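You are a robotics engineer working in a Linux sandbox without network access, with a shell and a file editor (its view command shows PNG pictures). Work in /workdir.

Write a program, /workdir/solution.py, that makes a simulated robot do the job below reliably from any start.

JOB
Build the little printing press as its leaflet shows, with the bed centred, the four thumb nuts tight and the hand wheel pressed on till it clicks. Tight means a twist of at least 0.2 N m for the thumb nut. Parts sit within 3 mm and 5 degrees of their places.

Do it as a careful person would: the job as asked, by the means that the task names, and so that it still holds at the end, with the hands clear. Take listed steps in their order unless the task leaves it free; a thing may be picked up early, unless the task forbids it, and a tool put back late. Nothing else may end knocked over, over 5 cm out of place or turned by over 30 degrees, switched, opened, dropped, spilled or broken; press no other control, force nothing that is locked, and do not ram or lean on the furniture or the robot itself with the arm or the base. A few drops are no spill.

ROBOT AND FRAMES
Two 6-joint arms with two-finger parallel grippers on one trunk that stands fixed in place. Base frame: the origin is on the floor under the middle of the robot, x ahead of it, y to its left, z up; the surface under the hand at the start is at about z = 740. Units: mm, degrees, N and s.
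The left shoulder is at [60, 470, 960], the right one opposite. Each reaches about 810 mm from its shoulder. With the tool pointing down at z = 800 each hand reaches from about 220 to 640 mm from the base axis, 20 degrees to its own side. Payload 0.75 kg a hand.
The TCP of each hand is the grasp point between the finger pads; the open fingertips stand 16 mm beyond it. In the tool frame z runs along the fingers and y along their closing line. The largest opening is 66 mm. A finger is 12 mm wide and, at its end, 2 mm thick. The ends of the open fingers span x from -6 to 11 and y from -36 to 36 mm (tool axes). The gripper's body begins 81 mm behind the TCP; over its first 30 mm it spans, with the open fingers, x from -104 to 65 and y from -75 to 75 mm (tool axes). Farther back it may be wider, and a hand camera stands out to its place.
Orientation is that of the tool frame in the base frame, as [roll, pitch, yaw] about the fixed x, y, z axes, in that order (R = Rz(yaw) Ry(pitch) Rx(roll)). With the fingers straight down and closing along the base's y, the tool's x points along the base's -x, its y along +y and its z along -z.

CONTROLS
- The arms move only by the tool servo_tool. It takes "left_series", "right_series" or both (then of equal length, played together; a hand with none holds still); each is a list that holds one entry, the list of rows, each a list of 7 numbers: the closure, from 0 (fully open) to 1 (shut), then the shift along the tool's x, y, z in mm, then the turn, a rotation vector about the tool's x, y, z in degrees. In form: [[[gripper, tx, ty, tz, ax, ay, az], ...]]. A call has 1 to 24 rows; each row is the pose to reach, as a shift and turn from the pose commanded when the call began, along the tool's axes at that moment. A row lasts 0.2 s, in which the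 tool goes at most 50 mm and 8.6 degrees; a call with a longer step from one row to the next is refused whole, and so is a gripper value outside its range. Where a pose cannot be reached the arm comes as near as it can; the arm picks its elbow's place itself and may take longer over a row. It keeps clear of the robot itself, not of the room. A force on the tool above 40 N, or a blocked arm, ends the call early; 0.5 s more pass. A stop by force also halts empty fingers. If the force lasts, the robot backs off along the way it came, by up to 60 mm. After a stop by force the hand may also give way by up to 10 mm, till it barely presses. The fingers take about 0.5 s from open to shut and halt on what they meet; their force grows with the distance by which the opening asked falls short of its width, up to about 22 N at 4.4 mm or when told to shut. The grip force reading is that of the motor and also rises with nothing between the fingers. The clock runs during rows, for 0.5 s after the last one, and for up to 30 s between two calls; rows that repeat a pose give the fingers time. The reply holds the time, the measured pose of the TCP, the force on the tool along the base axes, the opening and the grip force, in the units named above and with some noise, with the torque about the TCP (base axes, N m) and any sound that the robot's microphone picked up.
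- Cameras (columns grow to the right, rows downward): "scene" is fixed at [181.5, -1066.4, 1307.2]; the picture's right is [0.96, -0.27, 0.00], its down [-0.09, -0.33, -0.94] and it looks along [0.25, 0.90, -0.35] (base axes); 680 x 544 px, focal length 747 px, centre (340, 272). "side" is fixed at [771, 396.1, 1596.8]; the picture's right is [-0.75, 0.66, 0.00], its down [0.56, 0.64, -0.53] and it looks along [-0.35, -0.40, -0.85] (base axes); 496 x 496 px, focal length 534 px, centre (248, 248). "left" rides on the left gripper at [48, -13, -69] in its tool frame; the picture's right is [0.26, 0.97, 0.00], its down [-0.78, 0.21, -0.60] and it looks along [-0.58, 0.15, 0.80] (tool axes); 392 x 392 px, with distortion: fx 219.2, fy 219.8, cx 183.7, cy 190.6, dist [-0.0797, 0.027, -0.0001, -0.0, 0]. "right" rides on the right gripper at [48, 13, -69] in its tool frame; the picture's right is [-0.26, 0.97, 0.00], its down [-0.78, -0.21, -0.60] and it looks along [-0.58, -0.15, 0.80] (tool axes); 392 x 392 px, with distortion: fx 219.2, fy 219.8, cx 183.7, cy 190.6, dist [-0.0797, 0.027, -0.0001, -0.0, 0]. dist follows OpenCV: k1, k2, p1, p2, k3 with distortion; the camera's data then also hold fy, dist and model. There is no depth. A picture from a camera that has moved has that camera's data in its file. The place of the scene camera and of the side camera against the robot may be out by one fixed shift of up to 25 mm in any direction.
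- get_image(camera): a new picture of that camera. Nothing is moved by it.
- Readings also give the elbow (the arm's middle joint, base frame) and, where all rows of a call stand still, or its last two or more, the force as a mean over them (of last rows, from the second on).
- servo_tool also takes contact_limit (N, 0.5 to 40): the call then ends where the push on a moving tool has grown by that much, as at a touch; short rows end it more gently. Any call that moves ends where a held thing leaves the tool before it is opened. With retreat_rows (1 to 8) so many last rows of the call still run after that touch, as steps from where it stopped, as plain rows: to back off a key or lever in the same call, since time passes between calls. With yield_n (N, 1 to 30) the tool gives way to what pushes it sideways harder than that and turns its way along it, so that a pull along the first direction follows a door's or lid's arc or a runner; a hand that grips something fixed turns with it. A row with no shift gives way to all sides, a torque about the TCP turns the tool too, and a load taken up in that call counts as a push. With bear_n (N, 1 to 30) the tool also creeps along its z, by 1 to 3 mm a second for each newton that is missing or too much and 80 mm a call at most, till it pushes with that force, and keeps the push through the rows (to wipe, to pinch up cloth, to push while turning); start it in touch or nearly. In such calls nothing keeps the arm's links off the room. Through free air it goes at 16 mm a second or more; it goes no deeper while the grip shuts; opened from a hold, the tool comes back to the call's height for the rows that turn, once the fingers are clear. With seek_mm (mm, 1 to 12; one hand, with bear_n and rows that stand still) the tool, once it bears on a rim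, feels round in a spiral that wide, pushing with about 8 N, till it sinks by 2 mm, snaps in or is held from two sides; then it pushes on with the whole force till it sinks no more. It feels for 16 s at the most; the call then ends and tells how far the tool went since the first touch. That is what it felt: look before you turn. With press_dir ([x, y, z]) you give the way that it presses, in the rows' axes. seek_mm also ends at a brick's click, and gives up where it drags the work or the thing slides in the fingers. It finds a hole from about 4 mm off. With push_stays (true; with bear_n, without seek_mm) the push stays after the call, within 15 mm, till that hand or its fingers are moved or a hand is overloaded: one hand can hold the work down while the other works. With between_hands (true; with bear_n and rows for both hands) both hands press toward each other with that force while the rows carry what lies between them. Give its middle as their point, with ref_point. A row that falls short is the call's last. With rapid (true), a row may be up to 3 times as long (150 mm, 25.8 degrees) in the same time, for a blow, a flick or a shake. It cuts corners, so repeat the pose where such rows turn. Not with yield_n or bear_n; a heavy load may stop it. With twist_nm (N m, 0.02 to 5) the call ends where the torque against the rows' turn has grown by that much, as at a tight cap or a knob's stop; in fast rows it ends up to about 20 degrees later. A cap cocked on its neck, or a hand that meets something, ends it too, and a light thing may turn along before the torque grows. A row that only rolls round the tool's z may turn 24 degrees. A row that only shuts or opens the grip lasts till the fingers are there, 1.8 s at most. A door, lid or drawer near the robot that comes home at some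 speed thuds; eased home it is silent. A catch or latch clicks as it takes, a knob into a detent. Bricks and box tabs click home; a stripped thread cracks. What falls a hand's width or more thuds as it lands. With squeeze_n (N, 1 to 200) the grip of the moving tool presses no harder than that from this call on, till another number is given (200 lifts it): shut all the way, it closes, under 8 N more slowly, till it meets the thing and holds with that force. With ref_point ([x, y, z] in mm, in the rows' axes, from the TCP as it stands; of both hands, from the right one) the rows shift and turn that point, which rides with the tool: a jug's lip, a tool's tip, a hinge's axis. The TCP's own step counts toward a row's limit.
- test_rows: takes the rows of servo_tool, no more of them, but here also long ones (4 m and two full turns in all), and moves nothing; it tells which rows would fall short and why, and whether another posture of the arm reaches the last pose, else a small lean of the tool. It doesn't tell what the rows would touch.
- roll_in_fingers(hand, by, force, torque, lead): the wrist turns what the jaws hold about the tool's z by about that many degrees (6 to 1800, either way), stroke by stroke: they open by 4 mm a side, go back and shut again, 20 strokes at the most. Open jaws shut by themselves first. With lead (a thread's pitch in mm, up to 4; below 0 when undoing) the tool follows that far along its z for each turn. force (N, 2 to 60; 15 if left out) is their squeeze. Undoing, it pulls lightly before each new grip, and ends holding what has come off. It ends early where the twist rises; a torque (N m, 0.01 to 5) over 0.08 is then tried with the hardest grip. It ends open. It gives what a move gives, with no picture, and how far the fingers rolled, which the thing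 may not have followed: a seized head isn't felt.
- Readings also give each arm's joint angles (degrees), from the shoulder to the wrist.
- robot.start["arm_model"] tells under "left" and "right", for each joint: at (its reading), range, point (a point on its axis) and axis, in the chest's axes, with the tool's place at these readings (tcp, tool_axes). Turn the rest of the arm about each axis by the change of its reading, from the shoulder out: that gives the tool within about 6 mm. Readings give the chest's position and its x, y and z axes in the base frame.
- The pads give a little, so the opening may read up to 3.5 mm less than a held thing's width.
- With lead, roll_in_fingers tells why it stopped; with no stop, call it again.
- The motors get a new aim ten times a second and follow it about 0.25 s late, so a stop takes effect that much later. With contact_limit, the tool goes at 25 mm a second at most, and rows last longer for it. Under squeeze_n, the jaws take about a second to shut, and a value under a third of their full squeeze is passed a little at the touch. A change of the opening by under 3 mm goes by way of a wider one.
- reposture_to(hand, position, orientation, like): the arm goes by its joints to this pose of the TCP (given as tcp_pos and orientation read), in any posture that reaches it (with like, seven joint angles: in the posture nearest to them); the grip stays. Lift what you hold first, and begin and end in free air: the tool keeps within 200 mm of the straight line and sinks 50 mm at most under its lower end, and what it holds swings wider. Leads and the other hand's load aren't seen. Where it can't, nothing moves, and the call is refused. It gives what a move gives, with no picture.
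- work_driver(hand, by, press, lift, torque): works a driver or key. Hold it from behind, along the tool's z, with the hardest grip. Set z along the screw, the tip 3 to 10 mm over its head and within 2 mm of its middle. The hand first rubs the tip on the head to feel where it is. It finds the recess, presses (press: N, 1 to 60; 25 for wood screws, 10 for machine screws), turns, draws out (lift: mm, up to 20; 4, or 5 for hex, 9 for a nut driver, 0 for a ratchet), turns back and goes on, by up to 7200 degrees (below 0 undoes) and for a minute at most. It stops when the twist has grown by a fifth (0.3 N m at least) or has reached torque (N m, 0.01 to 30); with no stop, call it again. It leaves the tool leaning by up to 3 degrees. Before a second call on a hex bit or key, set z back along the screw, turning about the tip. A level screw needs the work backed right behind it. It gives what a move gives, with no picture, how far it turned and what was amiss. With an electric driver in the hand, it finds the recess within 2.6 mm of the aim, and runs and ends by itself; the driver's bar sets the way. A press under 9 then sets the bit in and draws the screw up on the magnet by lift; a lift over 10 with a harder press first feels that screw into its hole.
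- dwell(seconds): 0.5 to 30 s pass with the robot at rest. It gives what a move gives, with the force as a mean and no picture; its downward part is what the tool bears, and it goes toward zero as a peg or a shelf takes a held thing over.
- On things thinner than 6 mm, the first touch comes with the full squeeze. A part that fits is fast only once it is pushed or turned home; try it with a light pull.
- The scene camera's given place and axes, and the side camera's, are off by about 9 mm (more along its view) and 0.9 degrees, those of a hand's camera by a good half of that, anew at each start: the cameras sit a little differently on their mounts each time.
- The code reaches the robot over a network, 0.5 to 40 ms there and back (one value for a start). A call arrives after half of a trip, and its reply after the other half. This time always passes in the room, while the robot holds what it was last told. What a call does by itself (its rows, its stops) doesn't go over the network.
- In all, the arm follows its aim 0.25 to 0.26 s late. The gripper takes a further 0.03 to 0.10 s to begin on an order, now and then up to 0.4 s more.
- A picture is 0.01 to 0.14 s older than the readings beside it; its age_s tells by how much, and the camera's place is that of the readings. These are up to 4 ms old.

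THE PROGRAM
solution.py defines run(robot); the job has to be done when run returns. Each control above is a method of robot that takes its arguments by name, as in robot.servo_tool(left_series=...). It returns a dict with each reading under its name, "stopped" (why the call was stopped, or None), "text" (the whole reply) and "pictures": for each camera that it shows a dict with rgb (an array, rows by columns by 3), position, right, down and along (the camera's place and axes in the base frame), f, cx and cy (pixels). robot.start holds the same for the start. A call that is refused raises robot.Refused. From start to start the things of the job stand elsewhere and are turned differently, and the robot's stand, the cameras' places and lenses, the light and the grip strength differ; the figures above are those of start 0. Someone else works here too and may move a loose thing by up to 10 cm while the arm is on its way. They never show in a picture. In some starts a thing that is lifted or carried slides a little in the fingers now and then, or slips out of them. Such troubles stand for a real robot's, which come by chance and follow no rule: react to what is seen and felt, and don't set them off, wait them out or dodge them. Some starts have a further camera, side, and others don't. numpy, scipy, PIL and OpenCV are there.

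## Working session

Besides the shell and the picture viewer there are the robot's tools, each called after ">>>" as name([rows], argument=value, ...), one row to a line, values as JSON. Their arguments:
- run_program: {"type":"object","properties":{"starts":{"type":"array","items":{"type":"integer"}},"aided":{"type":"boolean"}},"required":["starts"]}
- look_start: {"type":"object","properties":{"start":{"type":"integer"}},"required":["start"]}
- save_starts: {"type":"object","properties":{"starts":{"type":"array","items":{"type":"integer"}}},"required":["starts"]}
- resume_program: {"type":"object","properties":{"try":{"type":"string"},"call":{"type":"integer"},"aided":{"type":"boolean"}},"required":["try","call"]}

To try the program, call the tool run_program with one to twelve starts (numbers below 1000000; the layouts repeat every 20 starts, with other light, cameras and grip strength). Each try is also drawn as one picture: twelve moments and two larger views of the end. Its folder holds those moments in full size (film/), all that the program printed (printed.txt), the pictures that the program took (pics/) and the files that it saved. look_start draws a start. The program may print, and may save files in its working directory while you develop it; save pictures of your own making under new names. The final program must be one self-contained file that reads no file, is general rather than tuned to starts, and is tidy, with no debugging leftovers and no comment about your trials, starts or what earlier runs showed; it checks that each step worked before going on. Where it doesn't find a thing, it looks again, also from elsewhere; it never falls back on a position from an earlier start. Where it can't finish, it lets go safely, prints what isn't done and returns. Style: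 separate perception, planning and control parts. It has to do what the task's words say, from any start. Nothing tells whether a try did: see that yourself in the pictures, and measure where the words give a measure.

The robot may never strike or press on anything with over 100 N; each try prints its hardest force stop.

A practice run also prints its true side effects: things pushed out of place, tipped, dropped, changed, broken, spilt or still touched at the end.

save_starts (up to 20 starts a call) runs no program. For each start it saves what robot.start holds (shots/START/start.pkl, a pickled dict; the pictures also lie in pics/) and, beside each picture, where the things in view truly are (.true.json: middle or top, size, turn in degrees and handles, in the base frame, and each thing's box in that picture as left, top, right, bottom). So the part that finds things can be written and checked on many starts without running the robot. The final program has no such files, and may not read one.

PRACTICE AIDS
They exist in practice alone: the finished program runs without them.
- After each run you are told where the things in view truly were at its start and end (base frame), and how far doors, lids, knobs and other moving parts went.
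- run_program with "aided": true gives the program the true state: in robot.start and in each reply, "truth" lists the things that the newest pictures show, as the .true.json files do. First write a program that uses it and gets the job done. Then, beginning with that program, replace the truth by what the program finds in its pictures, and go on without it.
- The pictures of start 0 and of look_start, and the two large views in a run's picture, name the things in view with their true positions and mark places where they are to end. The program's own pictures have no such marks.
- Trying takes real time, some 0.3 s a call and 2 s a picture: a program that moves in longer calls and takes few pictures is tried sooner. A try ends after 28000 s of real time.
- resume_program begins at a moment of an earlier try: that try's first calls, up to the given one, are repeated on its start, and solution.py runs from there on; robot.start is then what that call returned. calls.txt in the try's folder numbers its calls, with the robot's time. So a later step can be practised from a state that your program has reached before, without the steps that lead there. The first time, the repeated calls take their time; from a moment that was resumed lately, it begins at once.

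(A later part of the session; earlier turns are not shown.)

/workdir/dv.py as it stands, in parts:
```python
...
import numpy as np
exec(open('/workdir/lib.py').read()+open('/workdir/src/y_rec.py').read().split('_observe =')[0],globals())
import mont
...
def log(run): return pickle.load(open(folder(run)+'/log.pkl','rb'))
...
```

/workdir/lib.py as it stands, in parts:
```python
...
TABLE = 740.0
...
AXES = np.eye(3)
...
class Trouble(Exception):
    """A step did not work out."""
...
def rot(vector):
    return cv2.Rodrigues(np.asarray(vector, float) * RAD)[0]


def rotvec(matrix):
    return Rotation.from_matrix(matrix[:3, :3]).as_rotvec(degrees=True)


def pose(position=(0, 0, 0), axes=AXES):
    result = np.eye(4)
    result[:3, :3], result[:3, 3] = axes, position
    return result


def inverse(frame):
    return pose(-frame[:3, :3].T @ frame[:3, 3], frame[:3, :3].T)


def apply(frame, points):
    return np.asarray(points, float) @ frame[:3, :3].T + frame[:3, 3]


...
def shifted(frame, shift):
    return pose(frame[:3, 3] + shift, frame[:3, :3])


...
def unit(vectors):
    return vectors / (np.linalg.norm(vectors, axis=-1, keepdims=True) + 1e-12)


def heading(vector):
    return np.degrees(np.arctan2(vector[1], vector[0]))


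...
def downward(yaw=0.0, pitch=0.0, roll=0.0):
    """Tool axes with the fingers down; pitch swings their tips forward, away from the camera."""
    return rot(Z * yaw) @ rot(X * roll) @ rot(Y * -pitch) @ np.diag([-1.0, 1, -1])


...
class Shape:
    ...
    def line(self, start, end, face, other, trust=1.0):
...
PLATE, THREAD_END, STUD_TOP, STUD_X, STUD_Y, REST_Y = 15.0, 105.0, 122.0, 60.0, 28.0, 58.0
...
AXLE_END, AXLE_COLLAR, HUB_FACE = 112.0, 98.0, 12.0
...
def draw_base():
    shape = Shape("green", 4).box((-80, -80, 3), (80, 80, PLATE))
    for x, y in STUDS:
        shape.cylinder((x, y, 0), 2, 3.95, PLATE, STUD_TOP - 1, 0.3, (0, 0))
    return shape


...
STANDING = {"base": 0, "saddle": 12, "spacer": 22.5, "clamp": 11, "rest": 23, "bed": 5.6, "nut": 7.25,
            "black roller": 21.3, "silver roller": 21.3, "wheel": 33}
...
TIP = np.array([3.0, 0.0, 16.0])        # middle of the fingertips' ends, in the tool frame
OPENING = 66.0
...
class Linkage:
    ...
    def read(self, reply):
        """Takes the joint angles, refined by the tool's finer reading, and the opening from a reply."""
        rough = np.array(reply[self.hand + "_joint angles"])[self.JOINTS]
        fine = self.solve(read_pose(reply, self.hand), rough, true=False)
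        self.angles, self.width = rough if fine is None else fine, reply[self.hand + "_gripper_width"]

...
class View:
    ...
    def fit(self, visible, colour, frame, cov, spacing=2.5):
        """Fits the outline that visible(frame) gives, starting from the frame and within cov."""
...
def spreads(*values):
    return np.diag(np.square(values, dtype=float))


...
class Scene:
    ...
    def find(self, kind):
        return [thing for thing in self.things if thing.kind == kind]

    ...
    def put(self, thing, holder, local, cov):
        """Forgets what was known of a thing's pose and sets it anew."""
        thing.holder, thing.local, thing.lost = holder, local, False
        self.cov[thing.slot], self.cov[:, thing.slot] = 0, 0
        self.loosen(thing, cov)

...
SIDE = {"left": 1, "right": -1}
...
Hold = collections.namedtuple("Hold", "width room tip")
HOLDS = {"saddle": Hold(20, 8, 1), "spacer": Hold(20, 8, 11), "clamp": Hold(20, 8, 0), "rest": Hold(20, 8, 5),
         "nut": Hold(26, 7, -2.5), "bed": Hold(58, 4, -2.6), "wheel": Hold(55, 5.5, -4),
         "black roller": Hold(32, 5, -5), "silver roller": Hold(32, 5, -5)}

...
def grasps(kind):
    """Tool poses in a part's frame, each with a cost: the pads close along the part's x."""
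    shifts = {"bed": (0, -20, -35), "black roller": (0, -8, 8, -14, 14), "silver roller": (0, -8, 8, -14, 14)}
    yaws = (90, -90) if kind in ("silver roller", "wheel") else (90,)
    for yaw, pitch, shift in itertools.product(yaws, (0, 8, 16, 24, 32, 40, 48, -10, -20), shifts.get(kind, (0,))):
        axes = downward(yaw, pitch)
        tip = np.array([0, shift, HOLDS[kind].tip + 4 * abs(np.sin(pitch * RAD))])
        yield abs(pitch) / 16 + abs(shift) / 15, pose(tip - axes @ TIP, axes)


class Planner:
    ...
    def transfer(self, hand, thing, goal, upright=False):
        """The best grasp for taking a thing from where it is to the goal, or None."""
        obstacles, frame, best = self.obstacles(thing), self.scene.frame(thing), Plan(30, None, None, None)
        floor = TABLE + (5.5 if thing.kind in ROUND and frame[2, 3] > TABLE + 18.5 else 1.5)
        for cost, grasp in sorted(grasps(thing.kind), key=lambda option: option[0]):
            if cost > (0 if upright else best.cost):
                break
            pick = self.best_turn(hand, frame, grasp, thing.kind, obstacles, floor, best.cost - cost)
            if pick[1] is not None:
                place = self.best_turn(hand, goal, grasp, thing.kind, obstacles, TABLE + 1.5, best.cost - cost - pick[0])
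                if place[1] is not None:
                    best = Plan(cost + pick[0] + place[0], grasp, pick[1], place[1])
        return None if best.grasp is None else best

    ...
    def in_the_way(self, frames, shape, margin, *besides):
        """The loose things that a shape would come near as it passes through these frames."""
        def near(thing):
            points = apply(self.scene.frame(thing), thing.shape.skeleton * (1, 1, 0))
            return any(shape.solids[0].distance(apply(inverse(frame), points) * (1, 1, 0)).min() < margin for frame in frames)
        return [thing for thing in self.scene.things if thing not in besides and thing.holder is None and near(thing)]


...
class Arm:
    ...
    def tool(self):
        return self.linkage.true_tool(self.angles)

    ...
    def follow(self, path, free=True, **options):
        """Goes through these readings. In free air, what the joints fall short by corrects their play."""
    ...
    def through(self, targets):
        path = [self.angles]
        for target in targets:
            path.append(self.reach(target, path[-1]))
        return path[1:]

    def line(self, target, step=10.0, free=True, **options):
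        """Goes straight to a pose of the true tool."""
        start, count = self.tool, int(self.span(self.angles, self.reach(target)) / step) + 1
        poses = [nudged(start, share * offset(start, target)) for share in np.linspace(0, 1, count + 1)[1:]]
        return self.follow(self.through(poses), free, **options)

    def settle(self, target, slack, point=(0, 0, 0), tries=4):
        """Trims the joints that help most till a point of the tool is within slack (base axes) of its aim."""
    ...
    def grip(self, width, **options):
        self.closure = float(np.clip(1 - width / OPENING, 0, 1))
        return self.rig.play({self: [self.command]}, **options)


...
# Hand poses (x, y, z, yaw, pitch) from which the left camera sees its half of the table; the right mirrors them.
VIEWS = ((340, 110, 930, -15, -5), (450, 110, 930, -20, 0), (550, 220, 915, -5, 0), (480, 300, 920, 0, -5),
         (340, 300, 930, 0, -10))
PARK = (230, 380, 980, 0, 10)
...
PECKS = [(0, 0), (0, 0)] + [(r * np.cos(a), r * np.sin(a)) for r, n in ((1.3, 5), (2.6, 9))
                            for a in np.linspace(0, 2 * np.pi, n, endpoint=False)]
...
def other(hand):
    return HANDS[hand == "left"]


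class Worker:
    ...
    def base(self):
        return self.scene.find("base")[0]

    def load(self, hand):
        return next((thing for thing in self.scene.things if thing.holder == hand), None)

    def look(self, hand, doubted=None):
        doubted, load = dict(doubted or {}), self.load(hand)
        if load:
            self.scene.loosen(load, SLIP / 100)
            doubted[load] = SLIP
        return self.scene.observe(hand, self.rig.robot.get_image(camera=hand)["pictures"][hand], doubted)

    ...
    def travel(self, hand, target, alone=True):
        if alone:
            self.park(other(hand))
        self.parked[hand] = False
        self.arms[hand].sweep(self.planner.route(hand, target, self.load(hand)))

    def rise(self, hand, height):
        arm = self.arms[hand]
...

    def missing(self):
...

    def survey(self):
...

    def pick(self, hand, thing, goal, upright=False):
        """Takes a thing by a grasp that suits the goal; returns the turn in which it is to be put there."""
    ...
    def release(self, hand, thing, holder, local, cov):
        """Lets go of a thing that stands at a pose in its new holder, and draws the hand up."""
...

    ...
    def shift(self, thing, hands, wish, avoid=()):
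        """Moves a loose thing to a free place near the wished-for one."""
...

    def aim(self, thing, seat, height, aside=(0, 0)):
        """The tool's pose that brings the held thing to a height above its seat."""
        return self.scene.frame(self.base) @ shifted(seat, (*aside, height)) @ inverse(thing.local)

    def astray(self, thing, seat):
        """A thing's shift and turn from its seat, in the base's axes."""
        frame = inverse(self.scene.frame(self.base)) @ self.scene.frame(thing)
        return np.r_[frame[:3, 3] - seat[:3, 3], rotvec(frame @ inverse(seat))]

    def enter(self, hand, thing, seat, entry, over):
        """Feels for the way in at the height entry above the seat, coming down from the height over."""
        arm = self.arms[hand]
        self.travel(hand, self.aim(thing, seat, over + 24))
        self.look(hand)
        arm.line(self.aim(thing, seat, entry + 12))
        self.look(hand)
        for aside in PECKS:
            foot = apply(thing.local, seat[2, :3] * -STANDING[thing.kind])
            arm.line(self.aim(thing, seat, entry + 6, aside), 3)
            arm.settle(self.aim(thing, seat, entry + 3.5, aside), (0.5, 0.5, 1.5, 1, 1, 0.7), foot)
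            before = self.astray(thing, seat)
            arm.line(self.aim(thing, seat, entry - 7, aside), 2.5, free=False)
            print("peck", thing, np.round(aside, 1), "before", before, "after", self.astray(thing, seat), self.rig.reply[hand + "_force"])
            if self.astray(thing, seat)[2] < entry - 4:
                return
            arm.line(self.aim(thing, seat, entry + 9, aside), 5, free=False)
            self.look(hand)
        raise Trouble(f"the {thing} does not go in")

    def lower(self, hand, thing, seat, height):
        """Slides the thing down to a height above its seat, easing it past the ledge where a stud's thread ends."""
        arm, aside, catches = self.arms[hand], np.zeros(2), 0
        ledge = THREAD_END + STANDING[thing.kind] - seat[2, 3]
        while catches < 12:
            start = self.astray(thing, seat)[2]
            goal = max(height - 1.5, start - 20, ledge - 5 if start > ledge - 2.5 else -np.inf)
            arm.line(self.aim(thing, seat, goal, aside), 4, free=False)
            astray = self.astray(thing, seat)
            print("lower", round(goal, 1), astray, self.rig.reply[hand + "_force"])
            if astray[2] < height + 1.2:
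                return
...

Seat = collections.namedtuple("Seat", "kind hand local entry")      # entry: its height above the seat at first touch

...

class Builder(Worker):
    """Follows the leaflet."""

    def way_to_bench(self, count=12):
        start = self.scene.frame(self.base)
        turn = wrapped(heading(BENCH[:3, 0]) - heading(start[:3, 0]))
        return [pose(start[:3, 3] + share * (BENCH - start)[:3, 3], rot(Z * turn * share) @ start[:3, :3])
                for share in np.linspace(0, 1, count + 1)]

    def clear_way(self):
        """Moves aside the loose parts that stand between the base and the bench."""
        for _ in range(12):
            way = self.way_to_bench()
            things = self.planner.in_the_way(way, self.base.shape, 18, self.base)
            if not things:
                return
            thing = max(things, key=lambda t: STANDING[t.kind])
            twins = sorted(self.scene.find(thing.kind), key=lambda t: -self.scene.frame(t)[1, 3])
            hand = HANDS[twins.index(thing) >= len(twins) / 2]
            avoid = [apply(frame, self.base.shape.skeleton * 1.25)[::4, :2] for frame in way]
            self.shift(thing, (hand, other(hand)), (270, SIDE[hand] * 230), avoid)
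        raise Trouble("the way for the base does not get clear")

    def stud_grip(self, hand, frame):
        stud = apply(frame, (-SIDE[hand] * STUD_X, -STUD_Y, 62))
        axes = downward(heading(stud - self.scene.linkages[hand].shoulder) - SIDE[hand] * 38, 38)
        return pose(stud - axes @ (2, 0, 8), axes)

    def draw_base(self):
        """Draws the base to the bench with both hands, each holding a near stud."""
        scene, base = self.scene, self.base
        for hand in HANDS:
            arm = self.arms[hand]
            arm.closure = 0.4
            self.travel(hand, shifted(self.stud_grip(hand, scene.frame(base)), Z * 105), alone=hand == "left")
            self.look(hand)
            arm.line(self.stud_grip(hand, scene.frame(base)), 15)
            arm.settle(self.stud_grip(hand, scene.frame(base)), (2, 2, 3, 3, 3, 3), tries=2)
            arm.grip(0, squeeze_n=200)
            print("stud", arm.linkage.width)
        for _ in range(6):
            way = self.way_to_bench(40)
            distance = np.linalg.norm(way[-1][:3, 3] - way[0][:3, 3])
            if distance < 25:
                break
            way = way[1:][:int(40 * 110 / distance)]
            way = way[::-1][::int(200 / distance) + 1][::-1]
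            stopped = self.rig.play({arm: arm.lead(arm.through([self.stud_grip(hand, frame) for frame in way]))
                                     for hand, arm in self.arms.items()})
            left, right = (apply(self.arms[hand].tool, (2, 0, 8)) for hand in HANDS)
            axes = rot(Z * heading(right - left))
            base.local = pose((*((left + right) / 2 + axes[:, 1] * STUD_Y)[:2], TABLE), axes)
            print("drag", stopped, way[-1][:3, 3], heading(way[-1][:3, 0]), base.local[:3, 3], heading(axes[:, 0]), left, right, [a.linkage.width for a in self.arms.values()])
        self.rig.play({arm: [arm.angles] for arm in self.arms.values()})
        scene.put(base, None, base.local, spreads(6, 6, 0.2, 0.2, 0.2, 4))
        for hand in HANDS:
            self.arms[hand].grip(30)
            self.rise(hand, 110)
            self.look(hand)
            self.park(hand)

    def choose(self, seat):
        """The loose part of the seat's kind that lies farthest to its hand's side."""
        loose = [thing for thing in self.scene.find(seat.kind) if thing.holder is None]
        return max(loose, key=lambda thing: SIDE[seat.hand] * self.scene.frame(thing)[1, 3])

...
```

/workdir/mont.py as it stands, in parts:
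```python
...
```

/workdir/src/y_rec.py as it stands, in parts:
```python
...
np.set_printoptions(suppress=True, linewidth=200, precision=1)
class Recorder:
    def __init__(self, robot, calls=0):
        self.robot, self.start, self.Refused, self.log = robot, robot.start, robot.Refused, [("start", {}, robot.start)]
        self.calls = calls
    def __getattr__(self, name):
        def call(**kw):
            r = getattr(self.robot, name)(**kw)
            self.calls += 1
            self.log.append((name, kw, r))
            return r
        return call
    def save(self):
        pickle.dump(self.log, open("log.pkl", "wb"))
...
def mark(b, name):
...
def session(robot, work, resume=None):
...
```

View /workdir/v/a.png

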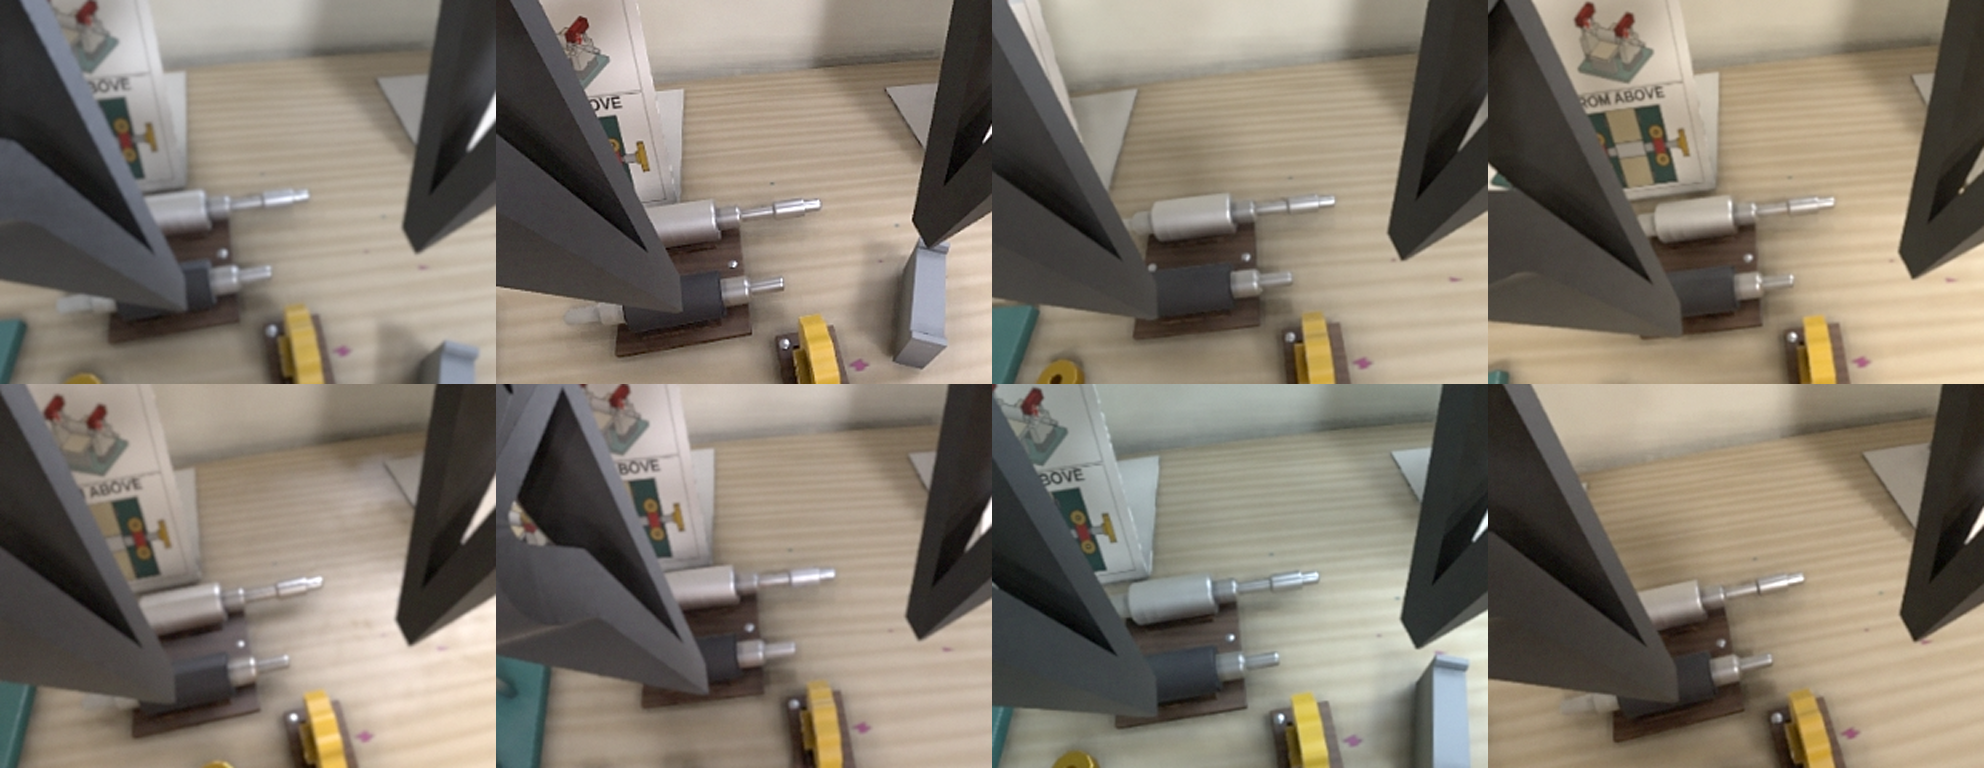

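```bash
cd /workdir && ls shots | head -30 | tr '\n' ' '; cat > z2.py <<'E'
from dv import *
for s in range(20):
    T={}
    for f in glob.glob(f'shots/{s}/pics/*.true.json'):
        d=json.load(open(f)); d=d if isinstance(d,list) else d.get('things',d)
        for t in d:
            c=t.get('centre') or t.get('top')
            if c and c[1]>-380: T[t['name'],round(c[0]/4),round(c[1]/4)]=t
    out=[]
    for (n,_,_),t in sorted(T.items()):
        c=np.array(t.get('centre') or t.get('top'));r=min(np.hypot(c[0]-60,c[1]-470),np.hypot(c[0]-60,c[1]+470))
        if n in('press bed',): out.append(f"bed({c[0]:.0f},{c[1]:.0f},y{t['yaw']:.0f},r{r:.0f})")
        if n=='thumb nut': out.append(f"n({c[0]:.0f},{c[1]:.0f},r{r:.0f})")
        if n=='red clamp block': out.append(f"c({c[0]:.0f},{c[1]:.0f},r{r:.0f})")
        if n=='press base': out.append(f"B({c[0]:.0f},{c[1]:.0f},y{t['yaw']:.0f})")
        if 'roller' in n and s<3: out.append(f"{n}({c[0]:.0f},{c[1]:.0f})")
    print(s,' '.join(out))
E
python3 z2.py
```

```text
0 1 10 11 12 13 14 15 16 17 18 19 2 3 4 5 6 7 8 9 0 black roller(614,-150) B(568,43,y-83) bed(628,251,y-16,r609) c(459,213,r475) c(464,-225,r472) silver roller(678,-171) n(435,73,r546) n(533,273,r512) n(556,-130,r601) n(561,-79,r636)
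1 black roller(614,-150) B(563,63,y-91) bed(630,266,y7,r605) c(387,-202,r423) c(505,323,r469) silver roller(678,-171) n(534,192,r550) n(553,-186,r569) n(554,-60,r642) n(552,265,r533)
2 black roller(614,-150) B(560,57,y-82) bed(658,262,y-4,r633) c(447,-99,r536) c(477,339,r437) silver roller(678,-171) n(434,30,r577) n(553,-104,r614) n(567,191,r579) n(584,266,r562)
3 B(554,59,y-79) bed(643,281,y-15,r613) c(376,316,r352) c(452,-210,r470) n(528,-158,r562) n(531,247,r521) n(556,197,r566) n(564,-66,r646)
4 B(541,38,y-95) bed(645,226,y12,r634) c(406,294,r388) c(415,-198,r447) n(484,-126,r546) n(556,-95,r622) n(557,291,r528) n(561,179,r579)
5 B(552,51,y-75) bed(614,315,y-3,r575) c(434,-240,r439) c(459,309,r430) n(485,-153,r530) n(536,180,r557) n(545,-79,r623) n(543,253,r530)
6 B(561,49,y-96) bed(637,289,y-18,r605) c(353,256,r363) c(372,-180,r426) n(452,-159,r500) n(465,240,r466) n(538,-96,r607) n(537,194,r551)
7 B(544,55,y-92) bed(648,274,y19,r620) c(335,162,r413) c(391,-83,r509) n(516,-148,r558) n(540,168,r567) n(552,268,r532) n(563,-63,r647)
8 B(481,50,y-77) bed(669,212,y-5,r661) c(431,297,r409) c(436,-228,r447) n(497,-142,r546) n(495,246,r489) n(538,-97,r606) n(586,191,r595)
9 B(572,52,y-91) bed(645,269,y-27,r619) c(331,-108,r452) c(363,207,r401) n(451,134,r516) n(540,-105,r603) n(546,-161,r576) n(546,293,r517)
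10 B(574,39,y-79) bed(630,293,y7,r597) c(401,-227,r419) c(407,297,r388) n(417,67,r538) n(437,-150,r494) n(553,204,r560) n(563,-92,r629)
11 B(571,45,y-77) bed(650,256,y-5,r628) c(409,288,r394) c(511,-177,r538) n(503,-129,r559) n(502,226,r505) n(554,260,r537) n(558,-87,r628)
12 B(571,43,y-82) bed(645,282,y-12,r614) c(370,222,r397) c(460,-191,r488) n(424,130,r498) n(430,-20,r583) n(530,-83,r609) n(548,193,r561)
13 B(560,50,y-90) bed(622,269,y9,r597) c(433,-239,r439) c(442,297,r419) n(480,-142,r533) n(530,173,r556) n(550,262,r532) n(563,-85,r633)
14 B(549,64,y-82) bed(655,263,y-5,r630) c(442,-221,r456) c(449,196,r476) n(532,-183,r552) n(534,-91,r607) n(562,200,r570) n(570,270,r548)
15 B(544,56,y-80) bed(657,248,y-8,r637) c(388,242,r399) c(451,-220,r464) n(491,238,r489) n(528,-68,r617) n(532,188,r550) n(559,-182,r576)
16 B(533,50,y-77) bed(621,259,y1,r599) c(414,-210,r439) c(419,312,r392) n(533,177,r556) n(535,-87,r610) n(554,244,r543) n(555,-157,r586)
17 B(498,53,y-78) bed(653,286,y-5,r621) c(387,-204,r422) c(508,345,r465) n(484,229,r488) n(531,-77,r613) n(553,-146,r590) n(633,157,r653)
18 B(567,50,y-74) bed(633,276,y8,r605) c(387,319,r360) c(458,-240,r460) n(466,256,r459) n(495,-136,r548) n(532,178,r555) n(559,-94,r625)
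19 B(574,48,y-82) bed(643,252,y-17,r622) c(436,-154,r491) c(497,318,r463) n(431,77,r540) n(482,236,r483) n(540,-93,r610) n(561,-160,r589)
```

```bash
cd /workdir && python3 - <<'E'
from dv import *
st=log('017')[0][2]
L=pickle.load(open(glob.glob('runs/012_start54')[0]+'/log.pkl','rb'));st=L[0][2]
print(st['arm_model']['right']['range']); print(st['arm_model']['right']['axis']);print(st['arm_model']['left']['axis'])
print([k for k in L[1][2].keys()]); print(L[1][2]['text'])
E
cat runs/017_start54/calls.txt | sed -n '1,3p;100,135p' | cut -c1-150
```

```text
[[-175.0, 175.0], [-104.0, 70.0], [0.0, 0.0], [2.0, 178.0], [-175.0, 175.0], [-105.0, 126.0], [-175.0, 175.0]]
[[0.0, 0.0, 1.0], [-0.7824, 0.6228, 0.0], [0.0, 0.0, 0.0], [-0.7824, 0.6228, 0.0], [0.6204, 0.7794, -0.0876], [-0.7822, 0.623, 0.0033], [-0.0118, -0.0096, -0.9999]]
[[0.0, 0.0, -1.0], [0.7695, 0.6387, 0.0], [0.0, 0.0, 0.0], [0.7695, 0.6387, 0.0], [-0.6356, 0.7657, -0.0986], [0.7695, 0.6387, 0.0001], [0.0094, -0.0115, 0.9999]]
['stopped', 'text', 'clock', 'left_tcp_pos', 'left_orientation', 'left_force', 'left_moment', 'left_gripper_width', 'left_gripper_force', 'left_joint angles', 'left_elbow', 'right_tcp_pos', 'right_orientation', 'right_force', 'right_moment', 'right_gripper_width', 'right_gripper_force', 'right_joint angles', 'right_elbow', "right joints allow a turn about the tool's z of", 'chest position', 'chest axes', 'truth', 'pictures']
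clock: 2.4
left_tcp_pos: [311.5, 167.3, 1079.5]
left_orientation: [179.3, -0.5, 179.8]
left_force: [0.5, -0.7, 0.5]
left_moment: [0.01, 0.03, -0.02]
left_gripper_width: 66.1
left_gripper_force: 0.0
left_joint angles: [50.3, 7.5, 0.0, 76.9, 0.0, 96.5, 50.1]
left_elbow: [123.7, 397.7, 1249.0]
right_tcp_pos: [229.9, -379.8, 982.7]
right_orientation: [178.9, 11.0, 179.8]
right_force: [5.5, 4.2, 3.9]
right_moment: [-0.05, 0.26, -0.06]
right_gripper_width: 65.9
right_gripper_force: 0.1
right_joint angles: [33.3, -37.9, 0.0, 138.3, -5.5, 69.9, 34.8]
right_elbow: [-53.0, -545.8, 1232.7]
right joints allow a turn about the tool's z of: [140.0, -210.0]
chest position: [0.1, 0.1, 960.1]
chest axes: [[1.0, 0.0, 0.0], [0.0, 1.0, 0.0], [0.0, 0.0, 1.0]]
1 2.5 s servo_tool
2 4.7 s servo_tool
3 4.7 s get_image
100 152.8 s servo_tool
101 155.7 s servo_tool
102 155.7 s get_image
103 157.7 s servo_tool
104 157.7 s get_image
105 159.0 s servo_tool
106 160.6 s servo_tool
107 161.5 s servo_tool
108 163.0 s servo_tool
109 163.0 s get_image
110 166.7 s servo_tool
111 166.8 s get_image
112 168.2 s servo_tool
113 168.2 s get_image
114 169.8 s servo_tool
115 170.5 s servo_tool
116 171.3 s servo_tool
117 172.0 s servo_tool
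118 172.7 s servo_tool
119 174.1 s servo_tool
120 175.6 s servo_tool
121 177.2 s servo_tool
122 178.8 s servo_tool
123 180.4 s servo_tool
124 182.0 s servo_tool
125 183.2 s servo_tool
126 184.9 s servo_tool
127 186.4 s servo_tool
128 186.4 s get_image
129 191.0 s servo_tool
130 193.4 s servo_tool
131 193.4 s get_image
132 195.5 s servo_tool
133 195.5 s get_image
134 197.7 s servo_tool
135 198.6 s servo_tool
```

```bash
cd /workdir && cat > mk.sh <<'E'
#!/bin/sh
# usage: mk.sh [dev tail]; without one, builds the final program (note(...) lines are dropped)
cd /workdir
cat src/[a-x]_*.py > lib.py
if [ -n "$1" ]; then cat lib.py src/y_rec.py "$@" > solution.py; else grep -v '^ *note(' lib.py > solution.py; fi
python3 -m py_compile solution.py
E
python3 - <<'E'
s=open('src/y_rec.py').read()
s=s.replace("class Recorder:","note = print\nclass Recorder:",1)
open('src/y_rec.py','w').write(s)

s=open('src/c_plan.py').read()
s=s.replace('"black roller": Hold(32, 5, -5), "silver roller": Hold(32, 5, -5)}','"black roller": Hold(32, 4.5, -5), "silver roller": Hold(32, 4, -4)}')
s=s.replace('"clamp": Hold(20, 8, 0)','"clamp": Hold(20, 8, 1.5)')
s=s.replace("floor = TABLE + (5.5 if","floor = TABLE + (4.5 if")
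s=s.replace("        yield abs(pitch) / 16 + abs(shift) / 15, pose(tip - axes @ TIP, axes)",
"        yield abs(pitch) / 16 + abs(shift) / 15, pose(tip - axes @ (TIP * (kind != \"nut\" or pitch != 0, 1, 1)), axes)")
open('src/c_plan.py','w').write(s)

s=open('src/e_hand.py').read()
s=s.replace("""VIEWS = ((340, 110, 930, -15, -5), (450, 110, 930, -20, 0), (550, 220, 915, -5, 0), (480, 300, 920, 0, -5),
         (340, 300, 930, 0, -10))""","""VIEWS = ((340, 110, 930, -15, -5), (450, 110, 930, -20, 0), (545, 150, 905, -8, 5), (550, 260, 915, 0, 0),
         (480, 310, 920, 0, -5), (340, 300, 930, 0, -10))""")
i=s.index("    def aim(self, thing, seat")
s=s[:i]+'''    def aim(self, thing, seat, height, aside=(0, 0)):
        """The tool's pose that brings the held thing to a height on its way into its seat."""
        return self.scene.frame(self.base) @ shifted(seat.local, seat.way @ (*aside, height)) @ inverse(thing.local)

    def astray(self, thing, seat):
        """A thing's shift and turn from its seat, in the axes of its way in."""
        frame = inverse(self.scene.frame(self.base)) @ self.scene.frame(thing)
        return np.r_[(frame[:3, 3] - seat.local[:3, 3]) @ seat.way, rotvec(frame @ inverse(seat.local)) @ seat.way]

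    def approach(self, hand, thing, seat):
        """Brings the held thing to the start of its way in, with the base in sight."""
        self.travel(hand, shifted(self.aim(thing, seat, seat.entry + 12), Z * seat.drop))
        self.look(hand)
        self.arms[hand].line(self.aim(thing, seat, seat.entry + 12))
        self.look(hand)

    def hover(self, hand, thing, seat, aside):
        """Lines the held thing up just short of its first touch."""
        arm, along = self.arms[hand], self.scene.frame(self.base)[:3, :3] @ seat.way[:, 2]
        foot = apply(thing.local, seat.way[:, 2] @ seat.local[:3, :3] * -min(STANDING[thing.kind], 20))
        arm.line(self.aim(thing, seat, seat.entry + 6, aside), 3)
        arm.settle(self.aim(thing, seat, seat.entry + 3.5, aside), (*(0.5 + np.abs(along)), 1, 1, 0.7), foot)

    def insert(self, hand, thing, seat, height):
        """Feels for the way in, and slides the thing along it to a height short of its seat."""
        arm = self.arms[hand]
        self.approach(hand, thing, seat)
        for aside in PECKS:
            self.hover(hand, thing, seat, aside)
            note("peck", thing, np.round(aside, 1), "before", self.astray(thing, seat), end=" ")
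            arm.line(self.aim(thing, seat, seat.entry - 5.5, aside), 2.5, free=False)
            note("after", self.astray(thing, seat), self.rig.reply[hand + "_force"])
            if self.astray(thing, seat)[2] < seat.entry - 2.7 and self.slide(hand, thing, seat, height):
                return
            arm.line(self.aim(thing, seat, seat.entry + 9, aside), 5, free=False)
            self.look(hand)
        raise Trouble(f"the {thing} does not go in")

    def slide(self, hand, thing, seat, height):
        """Slides the thing in, easing it past the ledge where a stud's thread ends; false if it was not in yet."""
        arm, aside, catches = self.arms[hand], np.zeros(2), 0
        ledge = THREAD_END + STANDING[thing.kind] - seat.local[2, 3]
        while catches < 12:
            start = self.astray(thing, seat)[2]
            stride = 5 if start > seat.entry - 7 else 20
            goal = max(height - 1.5, start - stride, ledge - 5 if start > ledge - 2.5 else -np.inf)
            arm.line(self.aim(thing, seat, goal, aside), 4, free=False)
            astray = self.astray(thing, seat)
            note("  slide", round(goal, 1), astray, self.rig.reply[hand + "_force"])
            if astray[2] < height + 1.2:
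                return True
            if astray[2] < goal + 2.8 and astray[2] < start - 1:
                aside = (aside + astray[:2]) / 2 if astray[2] < ledge - 2.5 else aside
                continue
            if astray[2] < height + 2.5:
                return True
            if astray[2] > seat.entry - 5:
                return False
            catches += 1
            aside = np.array(PECKS[catches]) * 0.7 - 0.4 * astray[:2]
            arm.line(self.aim(thing, seat, astray[2] + 5, aside), 3, free=False)
        raise Trouble(f"the {thing} sticks on its way in")
'''
open('src/e_hand.py','w').write(s)

s=open('src/f_job.py').read()
i=s.index("Seat = collections");j=s.index("class Builder")
s=s[:i]+'''# A part's place on the base. It comes in along the z axis of way and first touches at the height entry above its
# place; drop is how much higher than that the hand arrives.
Seat = collections.namedtuple("Seat", "kind hand local entry drop way")


def seat(kind, hand, place, yaw, entry, way=AXES):
    drop = max(STUD_TOP + STANDING[kind] - place[2] - entry * way[2, 2], 0) + 12
    return Seat(kind, hand, pose(place, rot(Z * yaw)), entry, drop, way)


def on_studs(kind, floor, ys=(0,)):
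    return [seat(kind, hand, (-SIDE[hand] * STUD_X, y, floor + STANDING[kind]), 0, STUD_TOP - floor)
            for hand in HANDS for y in ys]


LEAFLET = [
    *on_studs("saddle", PLATE),
    seat("black roller", "right", (0, 0, 39), 90, 8),
    seat("rest", "left", (0, REST_Y, PLATE + 23), 90, 8), seat("rest", "right", (0, -REST_Y, PLATE + 23), 90, 8),
    *on_studs("spacer", 39),
    seat("bed", "left", (0, 0, 60.6), 0, 6),
    seat("silver roller", "right", (0, 0, 83.6), -90, 6),
    *on_studs("clamp", 84),
    *on_studs("nut", 106, (STUD_Y, -STUD_Y)),
    seat("wheel", "right", (AXLE_COLLAR + HUB_FACE, 0, 83.6), -90, AXLE_END - AXLE_COLLAR, rot(Y * 90)),
]


'''+s[j:]
i=s.index("    def clear_way");j=s.index("    def stud_grip")
s=s[:i]+'''    def clear_way(self, mover, way):
        """Moves aside the loose parts that stand where the mover will pass; way() gives its frames."""
        for _ in range(12):
            things = self.planner.in_the_way(way(), mover.shape, 18, self.base, mover)
            if not things:
                return
            thing = max(things, key=lambda t: STANDING[t.kind])
            twins = sorted(self.scene.find(thing.kind), key=lambda t: -self.scene.frame(t)[1, 3])
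            hand = HANDS[twins.index(thing) >= len(twins) / 2]
            avoid = [apply(frame, mover.shape.skeleton * 1.25)[::4, :2] for frame in way()]
            self.shift(thing, (hand, other(hand)), (270, SIDE[hand] * 230), avoid)
        raise Trouble(f"the way for the {mover} does not get clear")

'''+s[j:]
s=s.replace("        scene, base = self.scene, self.base\n","        scene, base = self.scene, self.base\n        self.clear_way(base, self.way_to_bench)\n")
s=s.replace('print("stud"','note("stud"').replace('print("drag"','note("drag"')
i=s.index("    def choose")
s=s[:i]+'''    def draw_bed(self, hand, bed):
        """Draws the bed toward the shoulder under two fingertips, as it is too flat for a leaning grasp."""
        arm, scene = self.arms[hand], self.scene

        def way():
            outward = (scene.frame(bed)[:3, 3] - arm.linkage.shoulder) * (1, 1, 0)
            return [shifted(scene.frame(bed), unit(outward) * length)
                    for length in np.linspace(0, min(535 - np.linalg.norm(outward), -40), 7)]

        def touch(frame, height):
            outward = (scene.frame(bed)[:3, 3] - arm.linkage.shoulder)[:2]
            axes = downward(heading(outward), np.degrees(np.arcsin(np.clip((np.linalg.norm(outward) - 570) / 200, 0, 0.7))))
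            return pose(frame[:3, 3] + Z * (STANDING["bed"] + height + 5 * abs(axes[2, 0])) - axes @ TIP, axes)

        self.clear_way(bed, way)
        arm.closure = 0.0
        self.travel(hand, touch(scene.frame(bed), 60))
        self.look(hand)
        arm.closure = 0.55
        arm.line(touch(scene.frame(bed), 8))
        arm.line(touch(scene.frame(bed), -5), 3, free=False)
        start = arm.tool[:3, 3]
        note("press bed", apply(arm.tool, TIP), self.rig.reply[hand + "_force"])
        arm.follow(arm.through([touch(frame, -5) for frame in way()[1:]]), free=False)
        note("drawn bed", apply(arm.tool, TIP), self.rig.reply[hand + "_force"])
        scene.put(bed, None, shifted(bed.local, (arm.tool[:3, 3] - start) * (1, 1, 0)), spreads(5, 5, 0.2, 0.2, 0.2, 5))
        self.rise(hand, 70)
        arm.grip(OPENING)
        self.look(hand)

    def choose(self, seat):
        """A loose part for the seat and the hand to take it; one out of reach is brought nearer first."""
        for _ in range(3):
            loose = [thing for thing in self.scene.find(seat.kind) if thing.holder is None and not thing.lost]
            loose.sort(key=lambda thing: -SIDE[seat.hand] * self.scene.frame(thing)[1, 3])
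            thing = loose[0]
            near = HANDS[int(self.scene.frame(thing)[1, 3] < 0)]
            for hand in dict.fromkeys((seat.hand, near)):
                if self.planner.transfer(hand, thing, self.goal(seat), seat.kind == "nut"):
                    return hand, thing
            if seat.kind == "bed":
                self.draw_bed(near, thing)
            else:
                self.shift(thing, (near, other(near)), (370, SIDE[near] * 220))
        raise Trouble(f"no hand gets a grasp on the {seat.kind}")

    def goal(self, seat):
        return self.scene.frame(self.base) @ shifted(seat.local, Z * (4 if seat.kind == "saddle" else 0))

    def fetch(self, seat):
        """Picks up a part for the seat; returns the hand, the part, and the seat turned as the part is held."""
        hand, thing = self.choose(seat)
        return hand, thing, seat._replace(local=seat.local @ self.pick(hand, thing, self.goal(seat), seat.kind == "nut"))

    def mount(self, seat):
        hand, thing, turned = self.fetch(seat)
        self.insert(hand, thing, turned, 4 if seat.kind == "saddle" else 0)
        self.release(hand, thing, self.base, seat.local, spreads(0.4, 0.4, 0.4, 0.3, 0.3, 0.3))
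        self.look(hand, {thing: spreads(1, 2, 2, 1, 1, 1)})
        note("seated", thing, self.astray(thing, seat), thing.fit and np.array(thing.fit[3:]) * 100)
'''
open('src/f_job.py','w').write(s)
E
cat > t1.py <<'E'
def work(b):
    b.survey(); note(b.missing()); mark(b, "survey")
    b.draw_base(); mark(b, "base")
    for s in LEAFLET[:11]:
        b.mount(s); mark(b, s.kind)
def run(robot):
    session(robot, work)
E
./mk.sh t1.py
```

```text
(no output)
```

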